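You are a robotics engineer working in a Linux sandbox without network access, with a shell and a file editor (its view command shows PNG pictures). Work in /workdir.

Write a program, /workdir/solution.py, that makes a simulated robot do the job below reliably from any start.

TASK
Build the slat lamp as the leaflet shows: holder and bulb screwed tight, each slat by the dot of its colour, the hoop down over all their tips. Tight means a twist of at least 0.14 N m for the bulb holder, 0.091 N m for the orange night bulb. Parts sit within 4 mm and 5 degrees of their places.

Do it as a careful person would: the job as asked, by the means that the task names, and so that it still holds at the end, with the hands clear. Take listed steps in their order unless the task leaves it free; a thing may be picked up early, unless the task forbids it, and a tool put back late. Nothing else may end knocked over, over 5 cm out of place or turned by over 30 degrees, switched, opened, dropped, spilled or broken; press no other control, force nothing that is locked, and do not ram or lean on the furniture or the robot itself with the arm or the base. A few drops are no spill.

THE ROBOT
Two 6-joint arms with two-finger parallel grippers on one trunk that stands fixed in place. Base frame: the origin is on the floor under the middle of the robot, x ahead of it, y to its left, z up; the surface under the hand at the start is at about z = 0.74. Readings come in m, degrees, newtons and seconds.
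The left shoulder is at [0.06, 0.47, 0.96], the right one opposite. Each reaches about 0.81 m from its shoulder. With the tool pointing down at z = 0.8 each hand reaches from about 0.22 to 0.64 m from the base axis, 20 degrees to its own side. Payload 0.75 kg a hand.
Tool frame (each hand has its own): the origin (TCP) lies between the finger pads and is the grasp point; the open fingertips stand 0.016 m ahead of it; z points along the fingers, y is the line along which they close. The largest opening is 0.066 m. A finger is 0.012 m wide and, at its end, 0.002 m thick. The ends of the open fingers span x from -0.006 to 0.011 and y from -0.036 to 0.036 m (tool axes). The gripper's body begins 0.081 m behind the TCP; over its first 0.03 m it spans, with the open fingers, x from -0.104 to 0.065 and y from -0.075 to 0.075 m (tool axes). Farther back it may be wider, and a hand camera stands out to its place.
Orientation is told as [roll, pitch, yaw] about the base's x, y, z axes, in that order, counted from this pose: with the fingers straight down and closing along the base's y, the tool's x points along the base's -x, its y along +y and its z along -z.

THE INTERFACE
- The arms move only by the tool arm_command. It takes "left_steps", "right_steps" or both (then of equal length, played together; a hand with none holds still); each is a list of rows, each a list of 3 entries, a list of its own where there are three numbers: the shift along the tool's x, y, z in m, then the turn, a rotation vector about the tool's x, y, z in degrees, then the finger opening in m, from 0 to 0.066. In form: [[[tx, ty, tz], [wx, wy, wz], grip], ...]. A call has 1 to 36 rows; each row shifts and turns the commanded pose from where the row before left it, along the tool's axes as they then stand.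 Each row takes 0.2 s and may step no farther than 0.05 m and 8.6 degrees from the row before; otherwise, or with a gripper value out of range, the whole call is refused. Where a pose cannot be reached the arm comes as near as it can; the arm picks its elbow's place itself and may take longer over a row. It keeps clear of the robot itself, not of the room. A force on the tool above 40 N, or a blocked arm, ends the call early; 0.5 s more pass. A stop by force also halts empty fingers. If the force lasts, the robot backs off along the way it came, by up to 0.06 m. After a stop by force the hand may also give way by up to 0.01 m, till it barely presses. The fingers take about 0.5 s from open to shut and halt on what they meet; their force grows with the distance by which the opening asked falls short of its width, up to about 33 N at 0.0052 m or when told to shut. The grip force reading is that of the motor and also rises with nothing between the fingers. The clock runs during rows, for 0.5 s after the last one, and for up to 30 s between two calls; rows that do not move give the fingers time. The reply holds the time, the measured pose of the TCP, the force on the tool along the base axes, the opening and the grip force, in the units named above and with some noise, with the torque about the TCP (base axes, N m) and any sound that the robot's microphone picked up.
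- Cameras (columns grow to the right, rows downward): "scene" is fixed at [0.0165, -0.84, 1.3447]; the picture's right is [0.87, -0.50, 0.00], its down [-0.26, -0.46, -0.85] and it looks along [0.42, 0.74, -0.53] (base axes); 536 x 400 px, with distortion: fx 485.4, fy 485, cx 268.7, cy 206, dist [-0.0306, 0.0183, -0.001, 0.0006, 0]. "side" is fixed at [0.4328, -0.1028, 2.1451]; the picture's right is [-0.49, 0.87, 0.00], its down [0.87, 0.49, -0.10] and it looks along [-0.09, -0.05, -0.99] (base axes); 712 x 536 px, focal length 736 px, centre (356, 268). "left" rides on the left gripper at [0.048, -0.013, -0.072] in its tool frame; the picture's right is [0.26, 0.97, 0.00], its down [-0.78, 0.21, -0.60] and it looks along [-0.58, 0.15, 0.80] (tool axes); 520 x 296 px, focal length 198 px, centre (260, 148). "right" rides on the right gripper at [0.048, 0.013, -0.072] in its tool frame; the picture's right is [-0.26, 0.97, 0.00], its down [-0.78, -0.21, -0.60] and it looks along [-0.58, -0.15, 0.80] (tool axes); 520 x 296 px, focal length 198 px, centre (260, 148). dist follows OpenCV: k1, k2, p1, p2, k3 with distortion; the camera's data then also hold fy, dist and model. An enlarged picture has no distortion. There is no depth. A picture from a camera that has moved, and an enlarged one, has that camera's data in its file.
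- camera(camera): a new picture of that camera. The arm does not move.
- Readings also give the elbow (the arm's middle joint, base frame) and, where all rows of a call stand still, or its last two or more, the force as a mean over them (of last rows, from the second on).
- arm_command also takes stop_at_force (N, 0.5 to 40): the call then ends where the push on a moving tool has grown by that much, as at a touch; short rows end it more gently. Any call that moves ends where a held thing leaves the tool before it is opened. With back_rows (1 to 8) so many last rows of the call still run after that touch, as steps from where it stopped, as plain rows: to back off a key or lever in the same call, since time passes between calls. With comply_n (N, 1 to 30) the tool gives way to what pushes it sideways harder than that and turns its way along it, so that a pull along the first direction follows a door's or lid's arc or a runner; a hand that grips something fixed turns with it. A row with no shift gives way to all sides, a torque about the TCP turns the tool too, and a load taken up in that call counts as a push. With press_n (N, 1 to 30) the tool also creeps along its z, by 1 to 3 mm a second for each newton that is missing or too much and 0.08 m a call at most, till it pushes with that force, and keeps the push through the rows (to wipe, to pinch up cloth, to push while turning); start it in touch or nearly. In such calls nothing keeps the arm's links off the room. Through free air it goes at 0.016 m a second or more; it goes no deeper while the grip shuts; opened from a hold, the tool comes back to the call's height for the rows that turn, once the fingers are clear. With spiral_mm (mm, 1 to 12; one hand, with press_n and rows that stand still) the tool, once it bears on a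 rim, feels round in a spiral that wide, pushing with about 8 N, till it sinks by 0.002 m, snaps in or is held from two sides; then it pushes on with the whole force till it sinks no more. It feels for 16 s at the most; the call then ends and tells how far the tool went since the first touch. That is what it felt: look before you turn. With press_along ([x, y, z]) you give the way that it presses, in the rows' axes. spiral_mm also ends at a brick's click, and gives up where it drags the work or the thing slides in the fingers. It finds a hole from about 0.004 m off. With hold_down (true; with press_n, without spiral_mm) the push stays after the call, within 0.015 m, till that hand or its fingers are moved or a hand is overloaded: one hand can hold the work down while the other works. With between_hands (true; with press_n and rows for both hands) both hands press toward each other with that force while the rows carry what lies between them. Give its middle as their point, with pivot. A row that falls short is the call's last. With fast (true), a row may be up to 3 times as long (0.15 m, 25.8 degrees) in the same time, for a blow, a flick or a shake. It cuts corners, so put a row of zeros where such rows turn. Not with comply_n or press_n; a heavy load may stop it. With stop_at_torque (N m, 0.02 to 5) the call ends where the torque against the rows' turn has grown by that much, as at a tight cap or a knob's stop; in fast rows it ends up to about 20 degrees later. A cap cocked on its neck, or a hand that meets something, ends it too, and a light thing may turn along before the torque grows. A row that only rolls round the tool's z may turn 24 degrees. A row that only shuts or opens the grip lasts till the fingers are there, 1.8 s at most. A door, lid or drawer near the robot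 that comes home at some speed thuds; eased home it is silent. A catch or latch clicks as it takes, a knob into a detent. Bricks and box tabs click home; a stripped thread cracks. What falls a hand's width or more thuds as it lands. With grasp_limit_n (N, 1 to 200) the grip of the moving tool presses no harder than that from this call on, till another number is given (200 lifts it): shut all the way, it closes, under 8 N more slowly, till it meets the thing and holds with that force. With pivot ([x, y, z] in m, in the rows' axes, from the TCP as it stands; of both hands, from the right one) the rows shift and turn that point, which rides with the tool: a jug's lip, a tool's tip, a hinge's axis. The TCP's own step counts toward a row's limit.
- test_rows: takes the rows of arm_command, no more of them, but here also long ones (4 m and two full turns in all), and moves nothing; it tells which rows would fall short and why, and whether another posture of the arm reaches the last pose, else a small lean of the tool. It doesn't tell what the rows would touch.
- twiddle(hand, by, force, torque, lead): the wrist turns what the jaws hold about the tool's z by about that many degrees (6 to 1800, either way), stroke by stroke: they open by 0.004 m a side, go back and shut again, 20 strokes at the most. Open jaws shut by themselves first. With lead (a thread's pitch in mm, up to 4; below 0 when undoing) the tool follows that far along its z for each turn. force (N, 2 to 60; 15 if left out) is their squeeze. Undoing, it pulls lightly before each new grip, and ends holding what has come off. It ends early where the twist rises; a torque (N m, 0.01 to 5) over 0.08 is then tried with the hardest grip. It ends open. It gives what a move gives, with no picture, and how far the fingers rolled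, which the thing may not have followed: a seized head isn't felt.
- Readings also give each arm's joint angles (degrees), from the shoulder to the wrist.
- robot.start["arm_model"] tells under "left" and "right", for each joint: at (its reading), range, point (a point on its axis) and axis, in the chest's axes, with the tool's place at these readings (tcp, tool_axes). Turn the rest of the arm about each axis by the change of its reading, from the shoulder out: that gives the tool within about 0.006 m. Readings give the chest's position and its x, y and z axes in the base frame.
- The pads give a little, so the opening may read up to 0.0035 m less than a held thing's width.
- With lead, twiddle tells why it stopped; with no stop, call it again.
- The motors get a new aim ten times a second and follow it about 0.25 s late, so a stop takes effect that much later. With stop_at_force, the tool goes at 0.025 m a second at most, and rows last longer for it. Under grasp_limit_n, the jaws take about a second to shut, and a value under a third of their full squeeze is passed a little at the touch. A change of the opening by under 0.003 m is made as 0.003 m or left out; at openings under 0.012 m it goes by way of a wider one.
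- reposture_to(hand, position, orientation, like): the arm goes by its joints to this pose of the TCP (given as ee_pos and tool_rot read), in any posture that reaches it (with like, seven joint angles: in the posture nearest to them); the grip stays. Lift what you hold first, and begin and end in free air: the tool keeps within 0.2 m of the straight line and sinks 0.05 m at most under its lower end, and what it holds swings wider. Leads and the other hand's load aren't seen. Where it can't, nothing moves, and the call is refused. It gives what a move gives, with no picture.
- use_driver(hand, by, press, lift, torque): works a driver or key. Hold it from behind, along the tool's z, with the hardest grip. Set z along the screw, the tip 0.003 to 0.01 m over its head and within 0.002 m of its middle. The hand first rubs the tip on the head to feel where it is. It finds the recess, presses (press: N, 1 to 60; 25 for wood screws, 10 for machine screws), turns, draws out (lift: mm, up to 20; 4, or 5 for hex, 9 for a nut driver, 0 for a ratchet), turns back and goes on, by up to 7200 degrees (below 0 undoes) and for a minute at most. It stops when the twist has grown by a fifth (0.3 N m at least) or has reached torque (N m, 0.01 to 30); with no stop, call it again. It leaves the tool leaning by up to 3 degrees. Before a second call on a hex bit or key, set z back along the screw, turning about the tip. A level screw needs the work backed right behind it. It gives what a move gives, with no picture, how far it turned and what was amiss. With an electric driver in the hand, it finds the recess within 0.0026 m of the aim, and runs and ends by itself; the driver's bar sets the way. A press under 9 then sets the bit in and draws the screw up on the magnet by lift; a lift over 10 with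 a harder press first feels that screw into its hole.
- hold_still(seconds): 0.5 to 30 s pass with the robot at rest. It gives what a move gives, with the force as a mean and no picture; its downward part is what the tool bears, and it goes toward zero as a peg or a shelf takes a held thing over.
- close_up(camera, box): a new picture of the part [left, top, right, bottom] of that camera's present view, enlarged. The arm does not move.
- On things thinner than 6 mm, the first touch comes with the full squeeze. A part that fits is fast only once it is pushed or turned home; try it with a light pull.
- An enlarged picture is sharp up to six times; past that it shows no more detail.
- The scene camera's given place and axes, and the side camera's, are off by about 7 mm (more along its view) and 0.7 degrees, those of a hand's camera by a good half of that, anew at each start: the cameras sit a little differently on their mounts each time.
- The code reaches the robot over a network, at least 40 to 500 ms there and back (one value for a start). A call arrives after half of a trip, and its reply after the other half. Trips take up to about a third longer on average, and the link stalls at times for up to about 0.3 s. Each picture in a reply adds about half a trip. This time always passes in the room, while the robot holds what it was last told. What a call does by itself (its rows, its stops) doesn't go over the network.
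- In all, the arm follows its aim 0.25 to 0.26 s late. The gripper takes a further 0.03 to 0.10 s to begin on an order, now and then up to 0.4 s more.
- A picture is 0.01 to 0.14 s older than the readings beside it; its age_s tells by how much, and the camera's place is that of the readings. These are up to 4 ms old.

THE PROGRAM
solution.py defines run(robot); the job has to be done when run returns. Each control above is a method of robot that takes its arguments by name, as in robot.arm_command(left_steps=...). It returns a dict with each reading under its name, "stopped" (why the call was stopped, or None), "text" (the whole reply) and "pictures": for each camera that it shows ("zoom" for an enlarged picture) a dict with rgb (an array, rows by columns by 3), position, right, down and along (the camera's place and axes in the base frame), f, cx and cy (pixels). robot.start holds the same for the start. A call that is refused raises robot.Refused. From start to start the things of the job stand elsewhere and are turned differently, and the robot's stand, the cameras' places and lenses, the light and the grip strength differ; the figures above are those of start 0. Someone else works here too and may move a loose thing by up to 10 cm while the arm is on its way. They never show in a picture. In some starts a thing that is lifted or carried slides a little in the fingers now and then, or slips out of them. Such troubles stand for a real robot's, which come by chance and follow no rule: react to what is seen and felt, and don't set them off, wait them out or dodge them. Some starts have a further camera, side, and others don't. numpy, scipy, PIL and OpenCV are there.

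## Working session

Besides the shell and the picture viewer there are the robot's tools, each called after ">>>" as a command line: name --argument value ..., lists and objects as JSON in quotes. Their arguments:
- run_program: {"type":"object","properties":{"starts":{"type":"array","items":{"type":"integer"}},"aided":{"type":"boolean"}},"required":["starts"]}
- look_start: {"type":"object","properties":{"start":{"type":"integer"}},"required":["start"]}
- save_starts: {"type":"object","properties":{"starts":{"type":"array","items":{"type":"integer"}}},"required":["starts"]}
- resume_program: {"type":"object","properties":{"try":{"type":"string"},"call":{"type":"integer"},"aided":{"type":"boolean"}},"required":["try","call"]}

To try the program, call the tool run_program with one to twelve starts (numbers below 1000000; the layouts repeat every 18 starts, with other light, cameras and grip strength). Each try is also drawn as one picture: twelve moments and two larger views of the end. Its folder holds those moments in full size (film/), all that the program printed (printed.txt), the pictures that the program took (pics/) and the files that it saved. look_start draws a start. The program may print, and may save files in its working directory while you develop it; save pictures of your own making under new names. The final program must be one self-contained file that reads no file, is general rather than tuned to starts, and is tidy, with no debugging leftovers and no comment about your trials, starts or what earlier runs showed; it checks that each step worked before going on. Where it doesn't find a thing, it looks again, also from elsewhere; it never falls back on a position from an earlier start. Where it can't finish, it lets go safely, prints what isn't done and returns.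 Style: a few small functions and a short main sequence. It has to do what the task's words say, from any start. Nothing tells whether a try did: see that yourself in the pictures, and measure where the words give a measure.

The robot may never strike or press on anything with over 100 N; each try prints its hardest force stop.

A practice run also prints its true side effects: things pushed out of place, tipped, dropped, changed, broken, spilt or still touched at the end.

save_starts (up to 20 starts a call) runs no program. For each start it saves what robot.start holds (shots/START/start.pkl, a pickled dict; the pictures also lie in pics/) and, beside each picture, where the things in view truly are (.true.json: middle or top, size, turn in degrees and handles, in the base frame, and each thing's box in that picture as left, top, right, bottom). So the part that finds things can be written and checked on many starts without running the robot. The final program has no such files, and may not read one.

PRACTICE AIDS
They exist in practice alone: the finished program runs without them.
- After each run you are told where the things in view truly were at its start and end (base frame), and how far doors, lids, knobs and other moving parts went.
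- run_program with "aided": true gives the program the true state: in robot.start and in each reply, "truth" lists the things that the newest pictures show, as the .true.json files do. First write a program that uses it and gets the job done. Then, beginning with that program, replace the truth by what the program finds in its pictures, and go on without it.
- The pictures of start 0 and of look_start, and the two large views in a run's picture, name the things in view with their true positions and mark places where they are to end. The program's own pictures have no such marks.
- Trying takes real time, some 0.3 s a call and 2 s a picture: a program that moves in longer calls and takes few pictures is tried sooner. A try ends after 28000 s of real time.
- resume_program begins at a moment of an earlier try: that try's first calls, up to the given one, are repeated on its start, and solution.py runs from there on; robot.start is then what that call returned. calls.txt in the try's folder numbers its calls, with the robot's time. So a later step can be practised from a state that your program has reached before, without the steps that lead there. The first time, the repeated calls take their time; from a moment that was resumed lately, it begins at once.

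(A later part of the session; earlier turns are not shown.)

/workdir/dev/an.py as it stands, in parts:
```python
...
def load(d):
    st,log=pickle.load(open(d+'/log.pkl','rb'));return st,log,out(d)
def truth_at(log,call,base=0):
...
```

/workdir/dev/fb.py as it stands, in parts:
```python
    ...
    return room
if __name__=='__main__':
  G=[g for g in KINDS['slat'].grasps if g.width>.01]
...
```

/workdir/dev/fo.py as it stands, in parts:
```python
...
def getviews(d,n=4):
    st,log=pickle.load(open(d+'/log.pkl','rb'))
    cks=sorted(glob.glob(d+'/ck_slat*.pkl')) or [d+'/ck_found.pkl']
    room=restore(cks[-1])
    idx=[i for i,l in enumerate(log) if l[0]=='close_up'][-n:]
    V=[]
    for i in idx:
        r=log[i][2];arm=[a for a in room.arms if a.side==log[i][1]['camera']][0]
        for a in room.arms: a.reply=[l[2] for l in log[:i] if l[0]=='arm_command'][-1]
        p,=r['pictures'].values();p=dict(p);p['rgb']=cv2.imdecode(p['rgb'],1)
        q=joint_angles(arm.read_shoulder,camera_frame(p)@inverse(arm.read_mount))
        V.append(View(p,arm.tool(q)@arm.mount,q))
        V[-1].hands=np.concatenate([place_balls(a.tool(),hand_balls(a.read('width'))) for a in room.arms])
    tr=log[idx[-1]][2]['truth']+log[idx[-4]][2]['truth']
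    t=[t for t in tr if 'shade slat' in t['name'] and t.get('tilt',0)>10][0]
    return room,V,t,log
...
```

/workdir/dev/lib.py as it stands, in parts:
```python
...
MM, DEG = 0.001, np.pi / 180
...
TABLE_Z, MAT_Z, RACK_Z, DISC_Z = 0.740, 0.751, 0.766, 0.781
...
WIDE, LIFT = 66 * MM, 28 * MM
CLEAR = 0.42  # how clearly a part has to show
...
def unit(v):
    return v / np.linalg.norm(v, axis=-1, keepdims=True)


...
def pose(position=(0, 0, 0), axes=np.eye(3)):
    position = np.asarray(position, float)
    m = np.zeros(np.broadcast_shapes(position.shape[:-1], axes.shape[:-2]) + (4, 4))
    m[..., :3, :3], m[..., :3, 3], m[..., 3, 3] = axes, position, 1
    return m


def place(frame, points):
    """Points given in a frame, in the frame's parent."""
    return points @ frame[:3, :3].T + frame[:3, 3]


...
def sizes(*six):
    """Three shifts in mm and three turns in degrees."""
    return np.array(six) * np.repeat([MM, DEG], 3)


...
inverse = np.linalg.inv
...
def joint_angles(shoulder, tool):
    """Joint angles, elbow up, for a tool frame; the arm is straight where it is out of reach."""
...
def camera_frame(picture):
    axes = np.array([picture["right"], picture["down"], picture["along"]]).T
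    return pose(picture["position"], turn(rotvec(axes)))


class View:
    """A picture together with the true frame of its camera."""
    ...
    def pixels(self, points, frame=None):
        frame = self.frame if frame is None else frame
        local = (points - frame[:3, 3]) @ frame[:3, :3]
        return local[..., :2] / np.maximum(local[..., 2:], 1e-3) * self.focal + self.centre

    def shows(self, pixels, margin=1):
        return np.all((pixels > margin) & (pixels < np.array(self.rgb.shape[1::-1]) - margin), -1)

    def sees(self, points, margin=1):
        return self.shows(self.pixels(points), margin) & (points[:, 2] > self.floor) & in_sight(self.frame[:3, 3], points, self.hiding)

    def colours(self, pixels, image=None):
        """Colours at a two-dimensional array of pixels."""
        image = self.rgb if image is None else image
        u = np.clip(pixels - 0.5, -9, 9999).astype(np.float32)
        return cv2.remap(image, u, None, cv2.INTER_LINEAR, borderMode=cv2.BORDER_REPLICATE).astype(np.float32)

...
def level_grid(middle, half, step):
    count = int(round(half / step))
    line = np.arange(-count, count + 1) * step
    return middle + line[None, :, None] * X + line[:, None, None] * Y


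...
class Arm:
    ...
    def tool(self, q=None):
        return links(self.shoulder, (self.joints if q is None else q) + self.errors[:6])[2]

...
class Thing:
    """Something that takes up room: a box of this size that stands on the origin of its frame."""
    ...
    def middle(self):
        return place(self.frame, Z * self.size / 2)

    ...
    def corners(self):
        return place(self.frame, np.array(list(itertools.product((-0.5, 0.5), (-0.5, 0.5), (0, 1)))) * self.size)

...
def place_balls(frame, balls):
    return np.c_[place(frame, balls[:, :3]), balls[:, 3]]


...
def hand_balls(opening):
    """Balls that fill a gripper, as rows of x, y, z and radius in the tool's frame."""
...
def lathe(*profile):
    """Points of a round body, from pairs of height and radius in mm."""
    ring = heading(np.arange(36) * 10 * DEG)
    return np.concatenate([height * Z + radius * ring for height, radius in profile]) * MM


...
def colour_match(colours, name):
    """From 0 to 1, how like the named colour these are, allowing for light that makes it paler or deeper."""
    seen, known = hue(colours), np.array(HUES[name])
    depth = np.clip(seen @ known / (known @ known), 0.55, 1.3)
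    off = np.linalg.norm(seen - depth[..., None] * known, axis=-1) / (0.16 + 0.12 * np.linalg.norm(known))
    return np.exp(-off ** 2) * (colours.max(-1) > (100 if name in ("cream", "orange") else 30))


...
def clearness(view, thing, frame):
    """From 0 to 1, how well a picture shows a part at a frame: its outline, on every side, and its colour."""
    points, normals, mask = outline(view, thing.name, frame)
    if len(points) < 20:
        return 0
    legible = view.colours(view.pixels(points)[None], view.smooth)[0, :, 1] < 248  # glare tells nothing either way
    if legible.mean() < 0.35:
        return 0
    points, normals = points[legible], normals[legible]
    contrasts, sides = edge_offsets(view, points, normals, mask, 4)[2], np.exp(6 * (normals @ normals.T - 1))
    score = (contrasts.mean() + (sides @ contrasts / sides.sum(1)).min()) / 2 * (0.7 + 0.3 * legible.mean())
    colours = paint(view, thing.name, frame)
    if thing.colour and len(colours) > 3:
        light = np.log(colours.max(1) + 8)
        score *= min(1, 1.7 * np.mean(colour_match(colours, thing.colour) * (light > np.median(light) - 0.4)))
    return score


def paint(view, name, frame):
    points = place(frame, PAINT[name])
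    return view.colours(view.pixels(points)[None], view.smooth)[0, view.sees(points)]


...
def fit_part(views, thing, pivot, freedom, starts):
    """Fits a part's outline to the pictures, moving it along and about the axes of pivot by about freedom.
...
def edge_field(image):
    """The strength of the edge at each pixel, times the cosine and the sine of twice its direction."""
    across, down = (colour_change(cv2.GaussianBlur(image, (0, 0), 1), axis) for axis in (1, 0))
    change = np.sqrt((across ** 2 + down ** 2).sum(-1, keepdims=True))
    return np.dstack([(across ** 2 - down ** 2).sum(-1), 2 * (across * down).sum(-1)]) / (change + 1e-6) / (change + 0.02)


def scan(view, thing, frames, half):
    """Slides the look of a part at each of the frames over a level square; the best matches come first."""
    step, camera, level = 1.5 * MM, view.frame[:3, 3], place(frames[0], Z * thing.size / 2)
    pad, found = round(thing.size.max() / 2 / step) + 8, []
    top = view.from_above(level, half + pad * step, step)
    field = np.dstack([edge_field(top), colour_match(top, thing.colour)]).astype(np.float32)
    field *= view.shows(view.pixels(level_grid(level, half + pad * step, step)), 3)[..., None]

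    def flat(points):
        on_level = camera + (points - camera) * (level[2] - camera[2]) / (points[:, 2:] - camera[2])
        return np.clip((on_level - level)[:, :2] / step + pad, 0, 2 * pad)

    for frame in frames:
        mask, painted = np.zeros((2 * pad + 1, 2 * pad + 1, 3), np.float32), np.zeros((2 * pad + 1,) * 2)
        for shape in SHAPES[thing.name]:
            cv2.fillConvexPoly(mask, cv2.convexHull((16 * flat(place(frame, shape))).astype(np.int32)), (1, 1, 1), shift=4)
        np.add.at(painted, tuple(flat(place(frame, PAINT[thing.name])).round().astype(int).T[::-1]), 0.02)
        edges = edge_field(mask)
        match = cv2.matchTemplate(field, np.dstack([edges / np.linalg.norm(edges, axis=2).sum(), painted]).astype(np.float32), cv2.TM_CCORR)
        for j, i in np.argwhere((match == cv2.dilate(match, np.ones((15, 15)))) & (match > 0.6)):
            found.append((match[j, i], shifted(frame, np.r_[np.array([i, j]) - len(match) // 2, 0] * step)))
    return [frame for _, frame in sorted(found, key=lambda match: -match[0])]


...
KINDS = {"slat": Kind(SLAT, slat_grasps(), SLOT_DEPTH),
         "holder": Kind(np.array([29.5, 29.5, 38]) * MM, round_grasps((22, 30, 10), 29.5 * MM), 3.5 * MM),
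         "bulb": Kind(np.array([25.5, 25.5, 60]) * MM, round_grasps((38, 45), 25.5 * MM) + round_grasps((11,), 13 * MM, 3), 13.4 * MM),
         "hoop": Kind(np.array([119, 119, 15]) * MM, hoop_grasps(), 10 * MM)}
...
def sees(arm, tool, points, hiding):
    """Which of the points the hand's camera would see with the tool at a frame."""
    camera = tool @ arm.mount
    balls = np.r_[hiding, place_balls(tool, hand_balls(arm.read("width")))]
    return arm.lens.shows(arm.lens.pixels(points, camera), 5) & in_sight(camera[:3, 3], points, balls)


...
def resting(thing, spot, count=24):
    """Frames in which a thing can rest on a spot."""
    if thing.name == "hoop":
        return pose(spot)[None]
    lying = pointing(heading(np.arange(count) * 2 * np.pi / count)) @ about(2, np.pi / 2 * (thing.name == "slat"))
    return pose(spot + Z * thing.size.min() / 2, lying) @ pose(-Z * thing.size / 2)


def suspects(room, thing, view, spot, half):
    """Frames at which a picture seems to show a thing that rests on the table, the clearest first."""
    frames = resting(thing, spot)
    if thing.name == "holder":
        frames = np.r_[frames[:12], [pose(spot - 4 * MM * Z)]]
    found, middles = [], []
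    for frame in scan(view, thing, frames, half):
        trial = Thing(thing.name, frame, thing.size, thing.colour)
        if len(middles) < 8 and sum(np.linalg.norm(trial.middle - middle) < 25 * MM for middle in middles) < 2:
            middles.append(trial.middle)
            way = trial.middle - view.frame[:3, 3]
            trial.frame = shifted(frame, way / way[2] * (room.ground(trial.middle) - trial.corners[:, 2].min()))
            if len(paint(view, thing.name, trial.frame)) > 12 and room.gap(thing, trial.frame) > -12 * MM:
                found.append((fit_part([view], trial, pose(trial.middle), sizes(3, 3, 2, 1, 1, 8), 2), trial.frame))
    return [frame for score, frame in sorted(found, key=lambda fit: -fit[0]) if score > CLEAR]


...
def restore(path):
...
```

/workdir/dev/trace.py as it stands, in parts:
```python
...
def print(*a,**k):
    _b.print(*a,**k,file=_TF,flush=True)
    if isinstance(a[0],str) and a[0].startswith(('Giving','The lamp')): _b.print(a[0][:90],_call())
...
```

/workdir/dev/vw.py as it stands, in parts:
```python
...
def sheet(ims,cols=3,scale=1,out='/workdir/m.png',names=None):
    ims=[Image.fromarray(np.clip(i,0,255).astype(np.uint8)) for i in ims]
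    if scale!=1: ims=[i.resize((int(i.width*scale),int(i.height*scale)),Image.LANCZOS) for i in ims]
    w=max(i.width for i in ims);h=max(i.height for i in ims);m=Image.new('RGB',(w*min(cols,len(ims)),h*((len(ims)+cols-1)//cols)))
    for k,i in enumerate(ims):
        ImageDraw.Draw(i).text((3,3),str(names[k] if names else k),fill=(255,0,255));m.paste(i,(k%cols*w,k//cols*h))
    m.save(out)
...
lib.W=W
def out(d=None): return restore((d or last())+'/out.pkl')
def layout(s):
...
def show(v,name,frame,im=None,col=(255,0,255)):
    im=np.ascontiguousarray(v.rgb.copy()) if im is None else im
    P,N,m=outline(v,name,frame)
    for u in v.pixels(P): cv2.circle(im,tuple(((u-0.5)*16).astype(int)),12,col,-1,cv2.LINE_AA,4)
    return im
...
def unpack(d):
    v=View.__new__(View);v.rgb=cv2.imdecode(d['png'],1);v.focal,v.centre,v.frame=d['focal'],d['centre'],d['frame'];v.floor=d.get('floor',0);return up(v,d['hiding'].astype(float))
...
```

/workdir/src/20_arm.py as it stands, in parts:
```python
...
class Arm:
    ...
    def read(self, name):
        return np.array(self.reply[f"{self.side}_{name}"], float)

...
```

View /workdir/m.png

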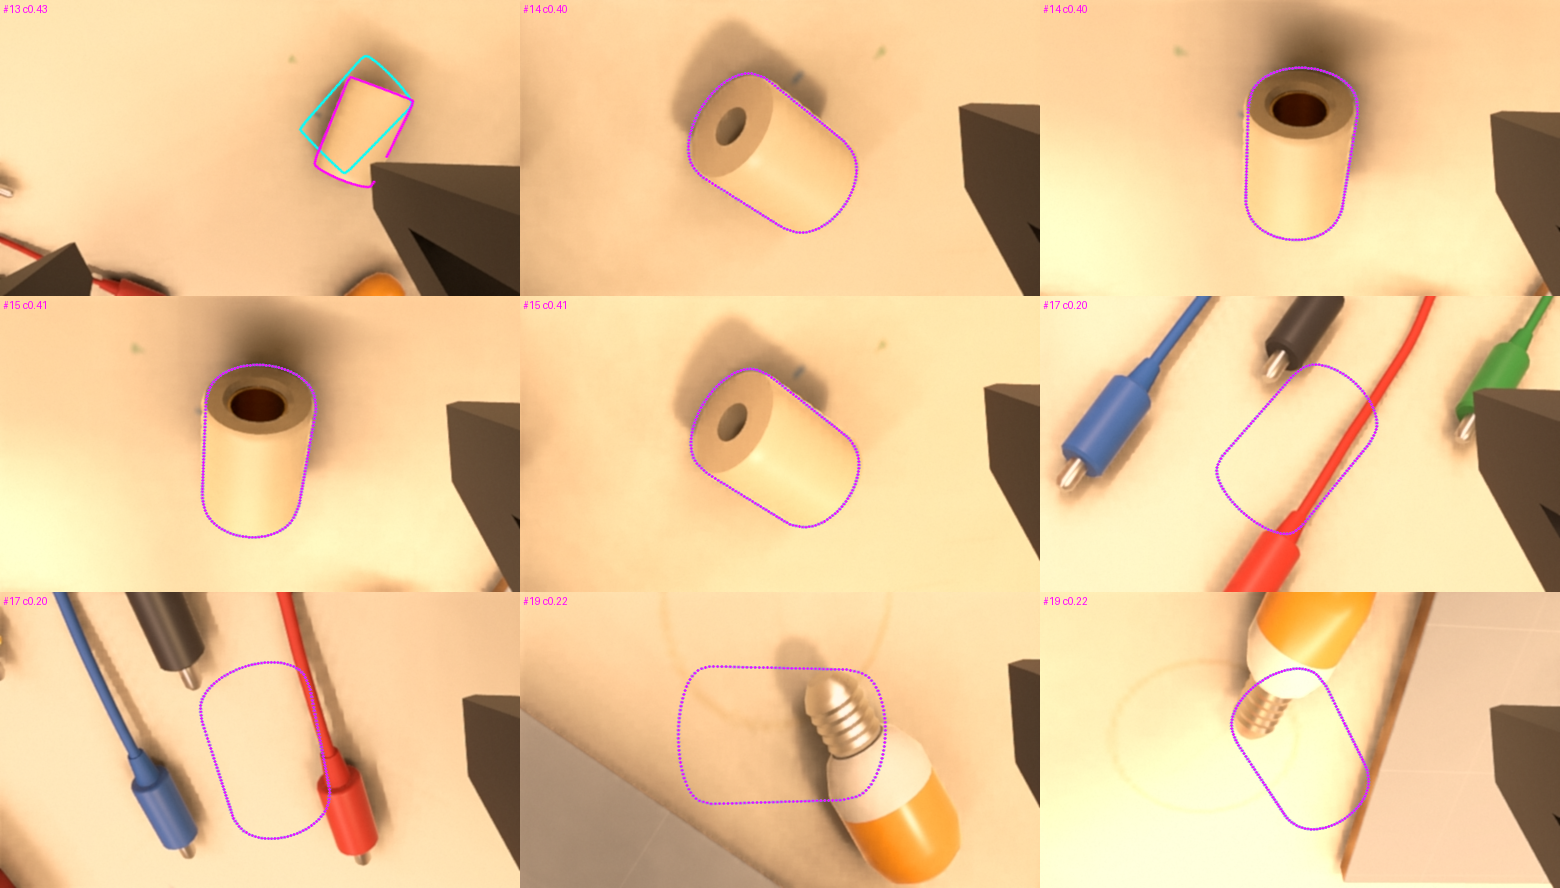

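```bash
cd /workdir/dev && cat > hw.py <<'E'
from an import *
import lib,time
d='/workdir/runs/042_start276';st,log,O=load(d)
room=restore(d+'/ck_find_base.pkl');arm=room.arms[0]
for a,b in (room.arms,room.arms[::-1]): a.other=b;a.joints=a.goal
room.parts=[]
H=O[14][4];hm=place(H,Z*.019)
th=Thing('holder',H,KINDS['holder'].size,'cream');room.parts=[th]
lib.CLEAR=0.1
for i,(n,k,r) in enumerate(log):
  if isinstance(r,dict) and r.get('pictures') and 95<i<260 and k.get('camera')=='right':
    p=dict(list(r['pictures'].values())[0]);p['rgb']=cv2.imdecode(p['rgb'],1)
    q=joint_angles(arm.read_shoulder,camera_frame(p)@inverse(arm.read_mount));v=View(p,arm.tool(q)@arm.mount,q)
    v.hiding=place_balls(arm.tool(q),hand_balls(WIDE))
    vis=v.sees(th.corners).mean()
    spot=np.r_[(v.frame[:3,3]+v.frame[:3,2]*(MAT_Z-v.frame[2,3])/v.frame[2,2])[:2],MAT_Z]
    t=time.time();S=suspects(room,th,v,spot,0.2)
    sc=[(round(clearness(v,th,f),2),round(np.linalg.norm(place(f,Z*.019)-hm)/MM)) for f in S[:4]]
    print(i+1,f'vis {vis:.1f} true {clearness(v,th,H):.2f} off {(hm-spot)[:2]/MM} {time.time()-t:.1f}s',sc)
E
python3 hw.py
```

```text
97 vis 1.0 true 0.37 off [ -73.   -151.32] 0.7s [(np.float64(0.36), 5), (np.float64(0.23), 4), (np.float64(0.22), 274), (np.float64(0.12), 51)]
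99 vis 0.0 true 0.00 off [ -34.48 -247.8 ] 0.7s [(np.float64(0.21), 276), (np.float64(0.17), 268), (np.float64(0.18), 270), (np.float64(0.16), 311)]
101 vis 0.0 true 0.00 off [  39.09 -183.86] 0.3s [(np.float64(0.18), 148)]
103 vis 1.0 true 0.46 off [ -90.82 -140.35] 0.7s [(np.float64(0.39), 127), (np.float64(0.37), 134), (np.float64(0.22), 19), (np.float64(0.25), 92)]
106 vis 0.0 true 0.00 off [ -35.95 -160.78] 0.7s [(np.float64(0.57), 272), (np.float64(0.56), 271), (np.float64(0.2), 189), (np.float64(0.19), 240)]
108 vis 0.9 true 0.39 off [ 18.82 -28.01] 0.7s [(np.float64(0.16), 151), (np.float64(0.17), 152), (np.float64(0.13), 79), (np.float64(0.14), 81)]
110 vis 0.0 true 0.00 off [-51.5  -91.14] 0.6s [(np.float64(0.2), 155), (np.float64(0.19), 139)]
112 vis 0.0 true 0.00 off [ 60.23 -80.98] 0.7s [(np.float64(0.22), 247), (np.float64(0.23), 220), (np.float64(0.23), 231), (np.float64(0.17), 168)]
114 vis 0.1 true 0.00 off [52.66  2.86] 0.8s [(np.float64(0.17), 156), (np.float64(0.17), 162)]
116 vis 0.0 true 0.00 off [  27.79 -102.5 ] 0.7s [(np.float64(0.32), 275), (np.float64(0.27), 210), (np.float64(0.26), 105), (np.float64(0.19), 130)]
118 vis 0.1 true 0.00 off [  26.47 -143.62] 0.7s [(np.float64(0.69), 354), (np.float64(0.67), 353), (np.float64(0.58), 342), (np.float64(0.55), 342)]
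120 vis 0.0 true 0.00 off [  63.03 -213.64] 0.4s [(np.float64(0.45), 345), (np.float64(0.23), 279)]
122 vis 0.4 true 0.34 off [157.15 -88.78] 0.8s [(np.float64(0.26), 156), (np.float64(0.22), 244), (np.float64(0.21), 143), (np.float64(0.22), 240)]
124 vis 1.0 true 0.39 off [ 19.96 -42.87] 0.7s [(np.float64(0.35), 3), (np.float64(0.18), 124), (np.float64(0.15), 122), (np.float64(0.14), 49)]
126 vis 0.0 true 0.00 off [ 130.23 -106.9 ] 0.7s [(np.float64(0.24), 166), (np.float64(0.24), 157), (np.float64(0.23), 184), (np.float64(0.21), 165)]
128 vis 0.4 true 0.30 off [115.12   2.91] 0.8s [(np.float64(0.28), 144), (np.float64(0.26), 152), (np.float64(0.14), 42), (np.float64(0.11), 153)]
130 vis 0.0 true 0.00 off [ -95.35 -114.12] 0.6s [(np.float64(0.14), 286), (np.float64(0.14), 346), (np.float64(0.13), 286)]
132 vis 0.2 true 0.32 off [126.81   3.  ] 0.8s [(np.float64(0.28), 145), (np.float64(0.25), 153), (np.float64(0.17), 160), (np.float64(0.14), 161)]
134 vis 0.0 true 0.00 off [ 104.1  -186.29] 0.6s [(np.float64(0.25), 310), (np.float64(0.22), 328), (np.float64(0.19), 279), (np.float64(0.11), 248)]
136 vis 0.9 true 0.49 off [52.12 50.49] 0.7s [(np.float64(0.49), 5), (np.float64(0.46), 116), (np.float64(0.42), 117), (np.float64(0.31), 3)]
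138 vis 0.0 true 0.00 off [-197.   -288.09] 0.7s [(np.float64(0.28), 351), (np.float64(0.26), 347), (np.float64(0.2), 268), (np.float64(0.2), 267)]
140 vis 0.0 true 0.00 off [-227.8  -103.66] 0.7s [(np.float64(0.25), 114), (np.float64(0.23), 107), (np.float64(0.13), 151), (np.float64(0.12), 152)]
143 vis 0.0 true 0.00 off [  33.52 -274.62] 0.3s [(np.float64(0.19), 407)]
147 vis 0.0 true 0.00 off [ -69.42 -309.56] 0.7s [(np.float64(0.3), 449), (np.float64(0.26), 354), (np.float64(0.23), 376), (np.float64(0.19), 375)]
150 vis 0.9 true 0.46 off [-118.21   13.44] 0.6s [(np.float64(0.45), 0), (np.float64(0.19), 5), (np.float64(0.12), 42), (np.float64(0.11), 38)]
152 vis 1.0 true 0.26 off [ 51.47 -72.58] 0.7s [(np.float64(0.14), 39), (np.float64(0.11), 57), (np.float64(0.12), 10)]
154 vis 1.0 true 0.28 off [-132.73   -0.82] 0.6s [(np.float64(0.35), 2), (np.float64(0.24), 9), (np.float64(0.16), 25), (np.float64(0.14), 22)]
156 vis 1.0 true 0.30 off [-125.13    0.79] 0.6s [(np.float64(0.13), 25), (np.float64(0.12), 7), (np.float64(0.12), 45)]
158 vis 1.0 true 0.27 off [ 52.03 -66.25] 0.8s [(np.float64(0.19), 2), (np.float64(0.14), 6), (np.float64(0.14), 41)]
160 vis 0.0 true 0.00 off [-253.22 -203.61] 0.7s [(np.float64(0.21), 197), (np.float64(0.17), 259)]
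162 vis 0.0 true 0.00 off [-132.12 -373.45] 0.6s [(np.float64(0.29), 362), (np.float64(0.28), 362), (np.float64(0.17), 352), (np.float64(0.16), 420)]
164 vis 0.0 true 0.00 off [-188.43 -327.7 ] 0.5s [(np.float64(0.59), 361), (np.float64(0.52), 361), (np.float64(0.27), 351), (np.float64(0.14), 313)]
167 vis 0.0 true 0.00 off [  -6.11 -360.37] 0.7s [(np.float64(0.23), 283), (np.float64(0.22), 283), (np.float64(0.23), 358), (np.float64(0.15), 365)]
170 vis 0.8 true 0.45 off [-90.08 -13.3 ] 0.7s [(np.float64(0.51), 170), (np.float64(0.4), 174), (np.float64(0.23), 8), (np.float64(0.22), 4)]
172 vis 0.0 true 0.00 off [-125.84   30.97] 0.7s [(np.float64(0.22), 190), (np.float64(0.2), 189), (np.float64(0.15), 147)]
174 vis 0.0 true 0.00 off [-205.73  -16.5 ] 0.8s [(np.float64(0.23), 228), (np.float64(0.23), 227), (np.float64(0.17), 168), (np.float64(0.15), 137)]
177 vis 0.0 true 0.00 off [ -64.22 -322.29] 0.7s [(np.float64(0.33), 348), (np.float64(0.15), 275), (np.float64(0.15), 273), (np.float64(0.15), 275)]
181 vis 0.0 true 0.00 off [-215.09 -273.17] 0.6s [(np.float64(0.37), 374), (np.float64(0.35), 370), (np.float64(0.25), 298), (np.float64(0.24), 298)]
184 vis 0.0 true 0.00 off [ -48.88 -319.42] 0.6s [(np.float64(0.24), 280), (np.float64(0.19), 339), (np.float64(0.16), 270), (np.float64(0.15), 273)]
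187 vis 0.0 true 0.00 off [-106.87 -328.9 ] 0.7s [(np.float64(0.32), 451), (np.float64(0.23), 378), (np.float64(0.22), 376), (np.float64(0.18), 289)]
190 vis 0.0 true 0.00 off [-283.09 -196.01] 0.7s [(np.float64(0.24), 311), (np.float64(0.24), 310), (np.float64(0.2), 283), (np.float64(0.1), 280)]
193 vis 0.0 true 0.00 off [-138.62 -313.23] 0.7s [(np.float64(0.23), 355), (np.float64(0.22), 375), (np.float64(0.22), 346), (np.float64(0.14), 282)]
196 vis 0.0 true 0.00 off [-178.43   18.61] 0.7s [(np.float64(0.27), 116), (np.float64(0.23), 171), (np.float64(0.26), 166), (np.float64(0.14), 103)]
198 vis 0.0 true 0.00 off [ -93.35 -126.67] 0.4s [(np.float64(0.24), 96), (np.float64(0.17), 107)]
200 vis 0.0 true 0.00 off [-234.26  -58.77] 0.8s [(np.float64(0.35), 120), (np.float64(0.29), 116), (np.float64(0.28), 145), (np.float64(0.27), 140)]
203 vis 0.0 true 0.00 off [-154.14 -290.89] 0.7s [(np.float64(0.38), 461), (np.float64(0.22), 381), (np.float64(0.14), 395), (np.float64(0.14), 395)]
206 vis 0.0 true 0.00 off [  53.49 -307.15] 0.3s []
209 vis 0.8 true 0.52 off [ 71.42 121.83] 0.7s [(np.float64(0.21), 160), (np.float64(0.18), 159), (np.float64(0.16), 49), (np.float64(0.14), 50)]
211 vis 0.2 true 0.40 off [175.04  59.05] 0.7s [(np.float64(0.2), 168), (np.float64(0.18), 168)]
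214 vis 0.0 true 0.00 off [ -21.33 -317.58] 0.3s []
217 vis 0.0 true 0.00 off [-181.12 -296.56] 0.8s [(np.float64(0.26), 356), (np.float64(0.19), 402), (np.float64(0.12), 397), (np.float64(0.12), 367)]
220 vis 0.0 true 0.00 off [-128.2   -28.85] 0.8s [(np.float64(0.23), 188), (np.float64(0.2), 159), (np.float64(0.2), 195)]
224 vis 0.0 true 0.00 off [ 105.76 -289.34] 0.7s [(np.float64(0.26), 345), (np.float64(0.23), 406), (np.float64(0.21), 347), (np.float64(0.17), 428)]
228 vis 0.0 true 0.00 off [ -46.2  -309.43] 0.7s [(np.float64(0.29), 427), (np.float64(0.2), 422), (np.float64(0.18), 408), (np.float64(0.16), 375)]
231 vis 0.0 true 0.00 off [-64.46 -25.33] 0.7s [(np.float64(0.41), 181), (np.float64(0.31), 116), (np.float64(0.26), 115), (np.float64(0.15), 128)]
234 vis 0.0 true 0.00 off [ -81.52 -310.22] 0.6s [(np.float64(0.24), 359), (np.float64(0.19), 383), (np.float64(0.18), 380), (np.float64(0.13), 318)]
237 vis 0.0 true 0.00 off [  90.16 -323.  ] 0.5s [(np.float64(0.28), 338), (np.float64(0.23), 383), (np.float64(0.21), 427), (np.float64(0.16), 366)]
```

```bash
cd /workdir/dev && cat > hw2.py <<'E'
exec(open('hw.py').read().split("lib.CLEAR")[0])
import inspect
src=inspect.getsource(lib.scan).replace('match > 0.6','match > 0.3').replace('return [frame for _, frame in sorted(found, key=lambda match: -match[0])]','return sorted(found, key=lambda match: -match[0])')
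exec(src,lib.__dict__)
ims=[]
for i in (97,103,108,124,136,150,170,209):
    n,k,r=log[i-1]
    p=dict(list(r['pictures'].values())[0]);p['rgb']=cv2.imdecode(p['rgb'],1)
    q=joint_angles(arm.read_shoulder,camera_frame(p)@inverse(arm.read_mount));v=View(p,arm.tool(q)@arm.mount,q)
    v.hiding=place_balls(arm.tool(q),hand_balls(WIDE))
    spot=np.r_[(v.frame[:3,3]+v.frame[:3,2]*(MAT_Z-v.frame[2,3])/v.frame[2,2])[:2],MAT_Z]
    F=resting(th,spot)[:12];S=lib.scan(v,th,F,0.2)
    D=[np.linalg.norm(v.pixels(place(f,Z*.019))-v.pixels(hm))/v.focal*np.linalg.norm(v.frame[:3,3]-hm)/MM for s,f in S]
    print(i,len(S),'top',np.round([s for s,f in S[:3]],2),'true',[(j,round(float(S[j][0]),2),round(D[j])) for j in range(len(S)) if D[j]<8][:3],'paint',colour_match(paint(v,'holder',H),'cream').mean().round(2),np.median(paint(v,'holder',H),0))
    im=show(v,'holder',H)
    for s,f in S[:12]: im=show(v,'holder',f,im,(0,200,255))
    ims.append(im)
sheet(ims,3)
E
rm -f ../m.png; python3 hw2.py
```

```text
97 391 top [0.8  0.76 0.76] true [] paint 0.77 [255.  231.5 175.5]
103 407 top [0.8  0.79 0.78] true [(55, 0.63, 2), (113, 0.56, 3), (128, 0.55, 1)] paint 0.65 [255. 237. 170.]
108 328 top [0.82 0.79 0.78] true [(51, 0.6, 4), (59, 0.58, 3), (77, 0.56, 6)] paint 0.61 [254.5 208.  142.5]
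124 402 top [0.77 0.76 0.75] true [(15, 0.67, 5), (21, 0.66, 6), (99, 0.54, 8)] paint 0.52 [241. 190. 130.]
136 220 top [0.81 0.79 0.79] true [(0, 0.81, 5), (2, 0.79, 2), (10, 0.7, 5)] paint 0.87 [255.  232.5 163. ]
150 155 top [0.73 0.69 0.66] true [(50, 0.5, 6), (71, 0.47, 1)] paint 0.48 [251. 197. 135.]
170 188 top [0.72 0.71 0.71] true [(6, 0.63, 8), (77, 0.53, 7), (155, 0.44, 8)] paint 0.51 [254.5 201.5 138. ]
209 201 top [0.71 0.68 0.68] true [(18, 0.63, 7), (76, 0.53, 5), (91, 0.53, 5)] paint 0.75 [255.  240.5 175. ]
```

View /workdir/m.png

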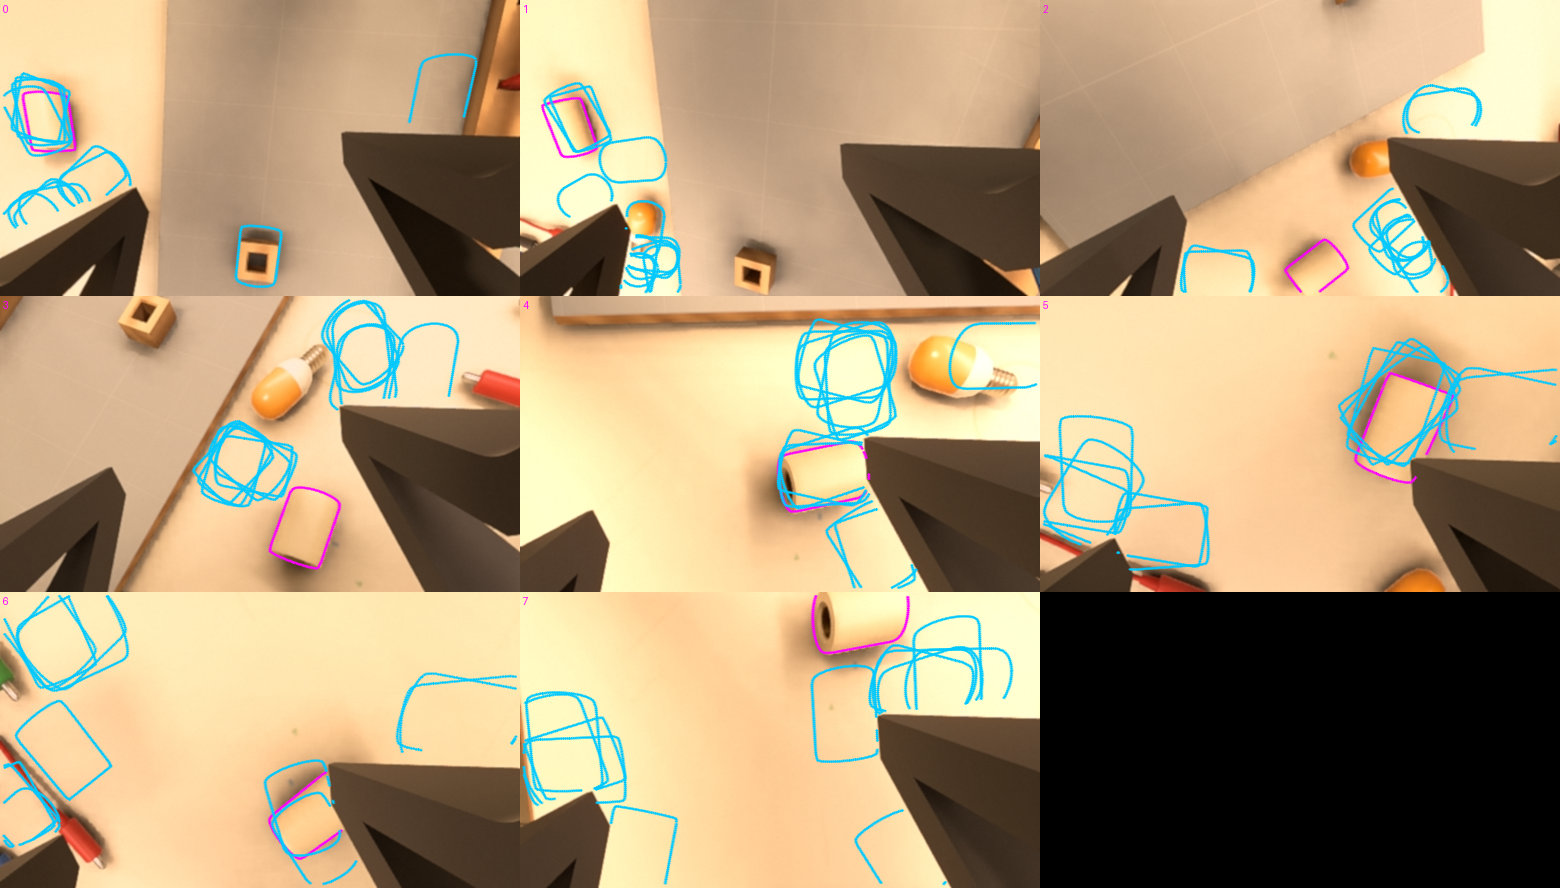

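```bash
cd /workdir/dev && cat > hs.py <<'E'
from an import *
import glob,os
S=[]
for d in sorted(glob.glob('/workdir/runs/0[34]*_start*')):
    if not os.path.exists(d+'/out.pkl') or not os.path.exists(d+'/log.pkl') or int(os.path.basename(d)[:3])<37: continue
    cks=[c for c in glob.glob(d+'/ck_*.pkl') if 'find_base' in c or 'ck_cal' in c or 'ck_found' in c or 'ck_parts' in c]
    try: O=out(d)
    except Exception as e: continue
    prev=[]
    for o in O:
        if o[0]!='fit': continue
        fr=np.round(o[7][:3]/MM,1).tolist()
        if fr==[3,3,2] and len(o[2])==1: prev.append(o)
        elif fr==[3,3,4] and o[1]!='slat':
            if o[5]>CLEAR and prev and prev[-1][1]==o[1]: S.append((os.path.basename(d),o[1],prev[-1][2][0],o[4]))
            prev=[]
print(len(S),[s[1][:2] for s in S].count('ho'))
exec(open('hw.py').read().split("lib.CLEAR")[0].replace('from an import *',''))
for i in (97,103,108,124,136,150,170,209):
    n,k,r=log[i-1]
    p=dict(list(r['pictures'].values())[0]);png=p['rgb'];p['rgb']=cv2.imdecode(p['rgb'],1)
    q=joint_angles(arm.read_shoulder,camera_frame(p)@inverse(arm.read_mount));v=View(p,arm.tool(q)@arm.mount,q)
    S.append((f'white{i}','holder',dict(png=png,focal=v.focal,centre=v.centre,frame=v.frame,floor=0,hiding=place_balls(arm.tool(q),hand_balls(WIDE))),H))
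pickle.dump(S,open('hs.pkl','wb'))
E
python3 hs.py; cat > hs2.py <<'E'
from an import *
import lib,inspect,sys
from multiprocessing import Pool
S=pickle.load(open('hs.pkl','rb'));COL={'holder':'cream','bulb':'orange','hoop':'brown'}
base=inspect.getsource(lib.edge_field)+inspect.getsource(lib.scan).replace('match > 0.6','match > 0.3').replace('return [frame for _, frame in sorted(found, key=lambda match: -match[0])]','return sorted(found, key=lambda match: -match[0])')
def one(a):
    (d,name,pv,H),src=a
    exec(src,lib.__dict__)
    v=unpack(pv);th=Thing(name,H,KINDS[name].size,COL[name]);hm=th.middle
    spot=np.r_[(v.frame[:3,3]+v.frame[:3,2]*(MAT_Z-v.frame[2,3])/v.frame[2,2])[:2],MAT_Z]
    F=resting(th,spot)
    if name=='holder': F=np.r_[F[:12],[pose(spot-4*MM*Z)]]
    R=lib.scan(v,th,F,0.2);M=[]
    for s,f in R:
        m=place(f,Z*th.size/2)
        if sum(np.linalg.norm(m-x)<25*MM for x in M)<2:
            M.append(m);way=m-v.frame[:3,3];m=m+way/way[2]*(hm[2]-m[2])
            if np.linalg.norm(m-hm)<9*MM and (abs(f[:3,2]@H[:3,2])>0.9): return len(M)-1,s
    return 99,0
def test(label,*subs):
    src=base
    for a,b in subs: assert a in src,a;src=src.replace(a,b)
    with Pool(8) as p: R=np.array(p.map(one,[(s,src) for s in S]))
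    W=np.array([s[0].startswith('white') for s in S])
    print(label,'white',R[W,0].astype(int),R[W,1].round(2),end=' ')
    for n in COL:
        k=~W&np.array([s[1]==n for s in S]);print(n,np.sort(R[k,0])[-4:].astype(int),np.sort(R[k,1])[:2].round(2),end=' ')
    print(flush=True)
if __name__=='__main__':
    mask=('field *= view.shows(view.pixels(level_grid(level, half + pad * step, step)), 3)[..., None]','g=level_grid(level, half + pad * step, step)[::3,::3];ok=np.array([view.sees(row,3) for row in g]);field *= cv2.resize(cv2.erode(np.uint8(ok),np.ones((3,3))),top.shape[:2],interpolation=0)[...,None]')
    gate=('colour_match(top, thing.colour)]','np.minimum(2.5*colour_match(top, thing.colour),1)]')
    sat=lambda c:('(change + 0.02)',f'(change + {c})')
    test('base');test('mask',mask);test('gate',gate);test('mask gate',mask,gate)
    for c in (0.01,0.005): test(f'all {c}',mask,gate,sat(c));test(f'gate {c}',gate,sat(c))
E
nproc; OMP_NUM_THREADS=1 python3 hs2.py
```

```text
162 108
2
base white [99 99 20  6  0 99 99 10] [0.   0.   0.6  0.67 0.81 0.   0.   0.63] holder [0 1 1 1] [0.84 0.85] bulb [ 0  0  1 99] [0.   0.75] hoop [0 0 0 0] [0.78 0.8 ] 
mask white [99 99 13  4  4 99 99  0] [0.   0.   0.55 0.67 0.73 0.   0.   0.64] holder [ 2  4 99 99] [0. 0.] bulb [ 0  1  2 99] [0.   0.64] hoop [0 0 0 0] [0.66 0.68] 
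gate white [ 0 99 99  0  1 99 99 99] [0.85 0.   0.   0.89 0.85 0.   0.   0.  ] holder [0 0 0 1] [0.9  0.92] bulb [ 0  0  1 99] [0.   0.83] hoop [0 0 0 0] [0.78 0.8 ] 
mask gate white [ 0 99 99  0  4 99 99 99] [0.85 0.   0.   0.89 0.77 0.   0.   0.  ] holder [ 2  5 99 99] [0. 0.] bulb [ 1  2 99 99] [0. 0.] hoop [0 0 0 0] [0.66 0.69] 
all 0.01 white [ 1 99 99  0  3 99 99 99] [0.91 0.   0.   0.95 0.81 0.   0.   0.  ] holder [ 4 99 99 99] [0. 0.] bulb [ 1  2 99 99] [0. 0.] hoop [0 0 0 0] [0.68 0.7 ] 
gate 0.01 white [ 1 99 99  0  2 99 99 99] [0.91 0.   0.   0.95 0.89 0.   0.   0.  ] holder [0 0 1 2] [0.93 0.96] bulb [ 0  1  1 99] [0.   0.86] hoop [0 0 0 0] [0.81 0.85] 
all 0.005 white [ 1 99 99  0  3 99 99 99] [0.95 0.   0.   0.99 0.84 0.   0.   0.  ] holder [ 4 99 99 99] [0. 0.] bulb [ 1  4 99 99] [0. 0.] hoop [0 0 0 1] [0.68 0.71] 
gate 0.005 white [99 99 99  0  2 99 99 99] [0.   0.   0.   0.99 0.92 0.   0.   0.  ] holder [0 0 2 4] [0.95 0.97] bulb [ 1  1  3 99] [0.   0.87] hoop [0 0 0 0] [0.83 0.86] 
```

```bash
cd /workdir/dev && cat > hs3.py <<'E'
from an import *
import lib,inspect,sys,time
from multiprocessing import Pool
S=pickle.load(open('hs.pkl','rb'));COL={'holder':'cream','bulb':'orange','hoop':'brown'}
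S=[s for k,s in enumerate(S) if s[0].startswith('white') or k%4==0]
base=''.join(inspect.getsource(f) for f in (lib.edge_field,lib.scan,lib.suspects,lib.clearness)).replace('return [frame for score, frame in sorted(found, key=lambda fit: -fit[0]) if score > CLEAR]','return sorted(found, key=lambda fit: -fit[0])').replace('    return score\n','    return score + 0.15 * (thing.colour == "cream")\n')
class Rm:
    def ground(s,p): return s.z
    def gap(s,t,f): return 1
def one(a):
    (d,name,pv,H),src=a
    exec(src,lib.__dict__);t=time.process_time()
    v=unpack(pv);th=Thing(name,H,KINDS[name].size,COL[name]);hm=th.middle;rm=Rm();rm.z=TABLE_Z if th.corners[:,2].min()<0.745 else MAT_Z
    spot=np.r_[(v.frame[:3,3]+v.frame[:3,2]*(MAT_Z-v.frame[2,3])/v.frame[2,2])[:2],MAT_Z]
    R=lib.suspects(rm,th,v,spot,0.2)
    for j,(s,f) in enumerate(R):
        if np.linalg.norm(place(f,Z*th.size/2)-hm)<7*MM and abs(f[:3,2]@H[:3,2])>0.95: return j,s,time.process_time()-t
    return 99,0,time.process_time()-t
def test(label,*subs):
    src=base
    for a,b in subs: assert a in src,a;src=src.replace(a,b)
    with Pool(2) as p: R=np.array(p.map(one,[(s,src) for s in S]))
    W=np.array([s[0].startswith('white') for s in S])
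    print(label,'white',R[W,0].astype(int),R[W,1].round(2),end=' ')
    for n in COL:
        k=~W&np.array([s[1]==n for s in S]);print(n,np.sort(R[k,0])[-3:].astype(int),np.sort(R[k,1])[:2].round(2),end=' ')
    print(f'{R[:,2].mean():.1f}s',flush=True)
if __name__=='__main__':
    gate=('colour_match(top, thing.colour)]','np.minimum(2.5*colour_match(top, thing.colour),1)]')
    sat=lambda c:('(change + 0.02)',f'(change + {c})')
    wide=('sizes(3, 3, 2, 1, 1, 8), 2)','sizes(4, 4, 1, 1, 1, 12), 6)');more=('len(middles) < 8','len(middles) < 14')
    test('base');test('gate',gate);test('gate wide',gate,wide);test('gate wide more',gate,wide,more);test('gate wide more .01',gate,wide,more,sat(.01))
E
OMP_NUM_THREADS=1 python3 hs3.py
```

```text
base white [ 0 99 99  0  0  0 99 99] [0.49 0.   0.   0.49 0.63 0.58 0.   0.  ] holder [99 99 99] [0. 0.] bulb [0 0 0] [0.68 0.7 ] hoop [0 0 0] [0.71 0.74] 0.6s
gate white [ 0 99 99  0  0  0 99 99] [0.52 0.   0.   0.49 0.63 0.58 0.   0.  ] holder [99 99 99] [0. 0.] bulb [0 0 0] [0.68 0.7 ] hoop [0 0 0] [0.71 0.74] 0.7s
gate wide white [ 0 99 99  0  0  0 99  0] [0.53 0.   0.   0.52 0.65 0.59 0.   0.54] holder [99 99 99] [0. 0.] bulb [0 0 0] [0.7 0.7] hoop [0 0 0] [0.62 0.75] 1.4s
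gate wide more white [ 0 99 99  0  0  0 99  0] [0.53 0.   0.   0.52 0.65 0.59 0.   0.54] holder [99 99 99] [0. 0.] bulb [0 0 0] [0.7 0.7] hoop [0 0 0] [0.62 0.75] 2.1s
gate wide more .01 white [ 0 99 99  0  0  0 99 99] [0.53 0.   0.   0.52 0.65 0.59 0.   0.  ] holder [99 99 99] [0. 0.] bulb [0 0 0] [0.7 0.7] hoop [0 0 0] [0.62 0.74] 2.1s
```

```bash
cd /workdir/dev && cat > hs4.py <<'E'
from hs3 import *
src=base.replace('colour_match(top, thing.colour)]','np.minimum(2.5*colour_match(top, thing.colour),1)]').replace('sizes(3, 3, 2, 1, 1, 8), 2)','sizes(4, 4, 1, 1, 1, 12), 6)')
ims=[];N=[]
for s in S:
    if s[1]=='holder':
        r=one((s,src))
        if r[0]:
            v=unpack(s[2]);im=show(v,'holder',s[3]);th=Thing('holder',s[3],KINDS['holder'].size,'cream');rm=Rm();rm.z=TABLE_Z if th.corners[:,2].min()<0.745 else MAT_Z
            spot=np.r_[(v.frame[:3,3]+v.frame[:3,2]*(MAT_Z-v.frame[2,3])/v.frame[2,2])[:2],MAT_Z]
            R=lib.suspects(rm,th,v,spot,0.2)
            for sc,f in R[:2]: im=show(v,'holder',f,im,(0,200,255))
            ims.append(im);N.append(f'{s[0]} {R[0][0]:.2f}');print(s[0],th.middle,s[3][:3,2],place(R[0][1],Z*.019),R[0][1][:3,2])
sheet(ims[:9],3,names=N)
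E
rm -f ../m.png; python3 hs4.py
```

```text
041_start264 [ 0.5  -0.24  0.78] [0.7  0.72 0.01] [ 0.5  -0.24  0.77] [ 0.68  0.74 -0.01]
042_start273 [ 0.61 -0.28  0.76] [ 0.73  0.55 -0.41] [ 0.62 -0.28  0.76] [ 0.68  0.73 -0.03]
042_start277 [ 0.56 -0.09  0.76] [ 0.93  0.07 -0.35] [ 0.56 -0.09  0.75] [ 1.    0.1  -0.01]
white103 [ 0.38 -0.7   0.75] [ 0.99  0.15 -0.01] [ 0.48 -0.64  0.75] [-0.26  0.97 -0.01]
white108 [ 0.38 -0.7   0.75] [ 0.99  0.15 -0.01] [ 0.37 -0.69  0.75] [0.71 0.71 0.  ]
white170 [ 0.38 -0.7   0.75] [ 0.99  0.15 -0.01] [ 0.52 -0.79  0.76] [ 0.3   0.95 -0.01]
```

View /workdir/m.png

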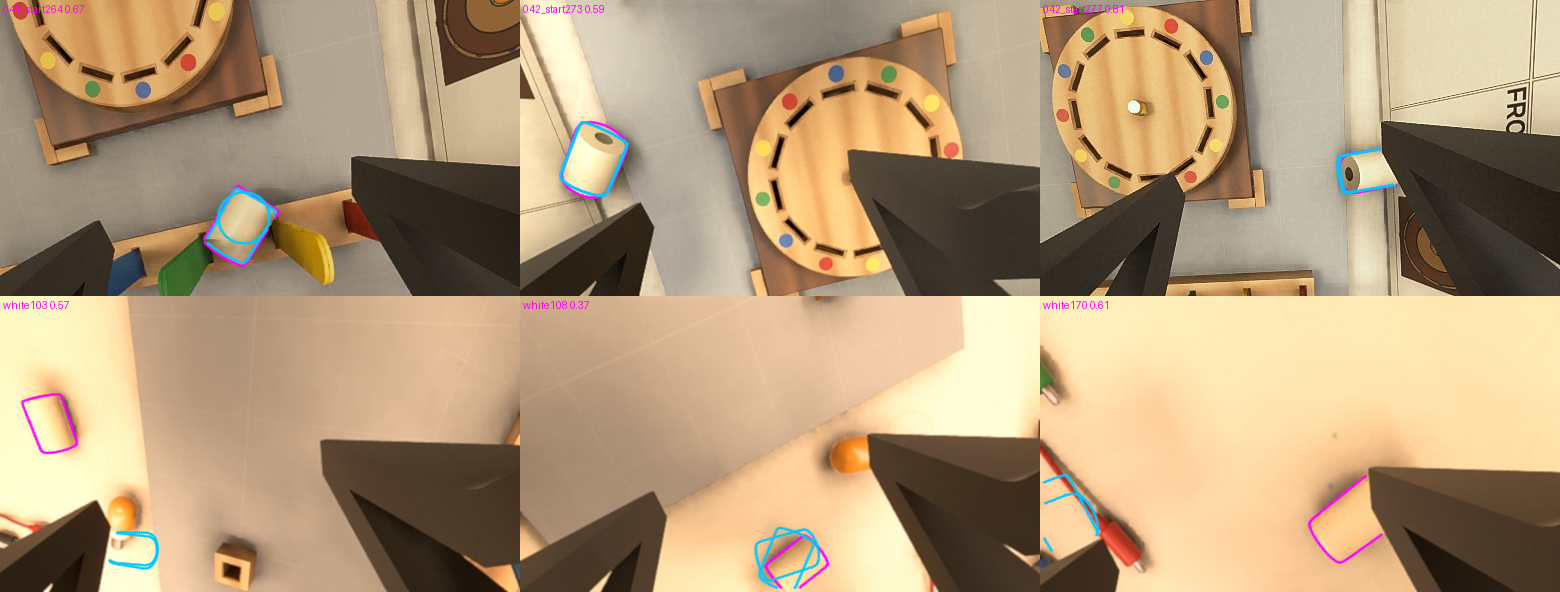

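```bash
cd /workdir/dev && cat > hh.py <<'E'
from an import *
import glob,os
def ev(view,frame,radius,lim):
    e=[]
    for end,height in ((1,38),(-1,0)):
        facing=end*frame[:3,2]@unit(view.frame[:3,3]-place(frame,height*MM*Z))
        inner,outer=(np.median(view.colours(view.pixels(place(frame,lathe((height,r))))[None])) for r in (radius,12))
        e.append(max(facing-0.2,0)*(lim-inner/outer))
    return np.array(e)
R=[]
for d in sorted(glob.glob('/workdir/runs/0[34]*_start*')):
    if not os.path.exists(d+'/out.pkl') or int(os.path.basename(d)[:3])<37: continue
    try: O=out(d)
    except Exception as e: continue
    for i,o in enumerate(O):
        if o[0]=='fit' and o[1]=='holder' and np.round(o[7][:3]/MM,1).tolist()==[3,3,4]:
            th=Thing('holder',o[4],KINDS['holder'].size,'cream');V=[unpack(v) for v in o[2]]
            if o[5]<CLEAR:
                import lib;lib.CLEAR=0;s=lib.fit_part(V,th,pose(th.middle),o[7],8)
            R.append((o[5],sum(ev(v,th.frame,2.5,0.85).sum() for v in V),os.path.basename(d),i,round(th.frame[2,2],1),round(th.middle[2],3)))
R.sort()
for r in R[:28]: print(f'{r[0]:.2f} {r[1]:.2f}',*r[2:])
print(np.sort([r[1] for r in R[28:]])[:12])
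E
python3 hh.py
```

```text
0.11 -0.05 041_start260 20 -0.2 0.976
0.11 -0.25 041_start262 13 0.9 0.768
0.12 -0.15 041_start262 26 -0.0 0.872
0.16 -0.15 041_start268 22 0.1 0.836
0.16 -0.18 037_start206 13 0.1 0.754
0.17 -0.01 037_start204 14 -0.0 0.769
0.17 -0.04 037_start210 21 -0.0 0.771
0.19 -0.14 042_start278 21 0.0 0.865
0.19 0.06 041_start269 15 -0.2 0.759
0.19 -0.11 041_start270 25 0.0 0.768
0.20 -0.09 042_start276 17 0.1 0.76
0.20 0.08 037_start204 15 1.0 0.776
0.20 -0.20 042_start277 27 1.0 0.927
0.20 -0.29 041_start267 21 1.0 0.879
0.21 -0.07 042_start273 21 0.3 1.002
0.21 -0.04 041_start266 20 -0.0 0.949
0.22 -0.35 041_start270 13 1.0 0.759
0.22 -0.05 042_start276 19 0.0 0.759
0.23 -0.17 041_start264 21 0.9 0.912
0.25 -0.13 041_start270 23 0.8 0.939
0.39 -0.31 041_start269 14 1.0 0.769
0.39 0.70 039_start240 22 1.0 0.801
0.40 0.39 042_start276 14 -0.0 0.756
0.41 0.38 042_start276 15 0.0 0.756
0.41 0.27 041_start262 16 0.0 0.766
0.42 0.44 041_start262 24 0.0 0.766
0.44 0.75 037_start211 27 1.0 0.805
0.45 0.30 041_start262 17 0.0 0.766
[0.03 0.06 0.07 0.07 0.08 0.09 0.09 0.09 0.09 0.09 0.1  0.1 ]
```

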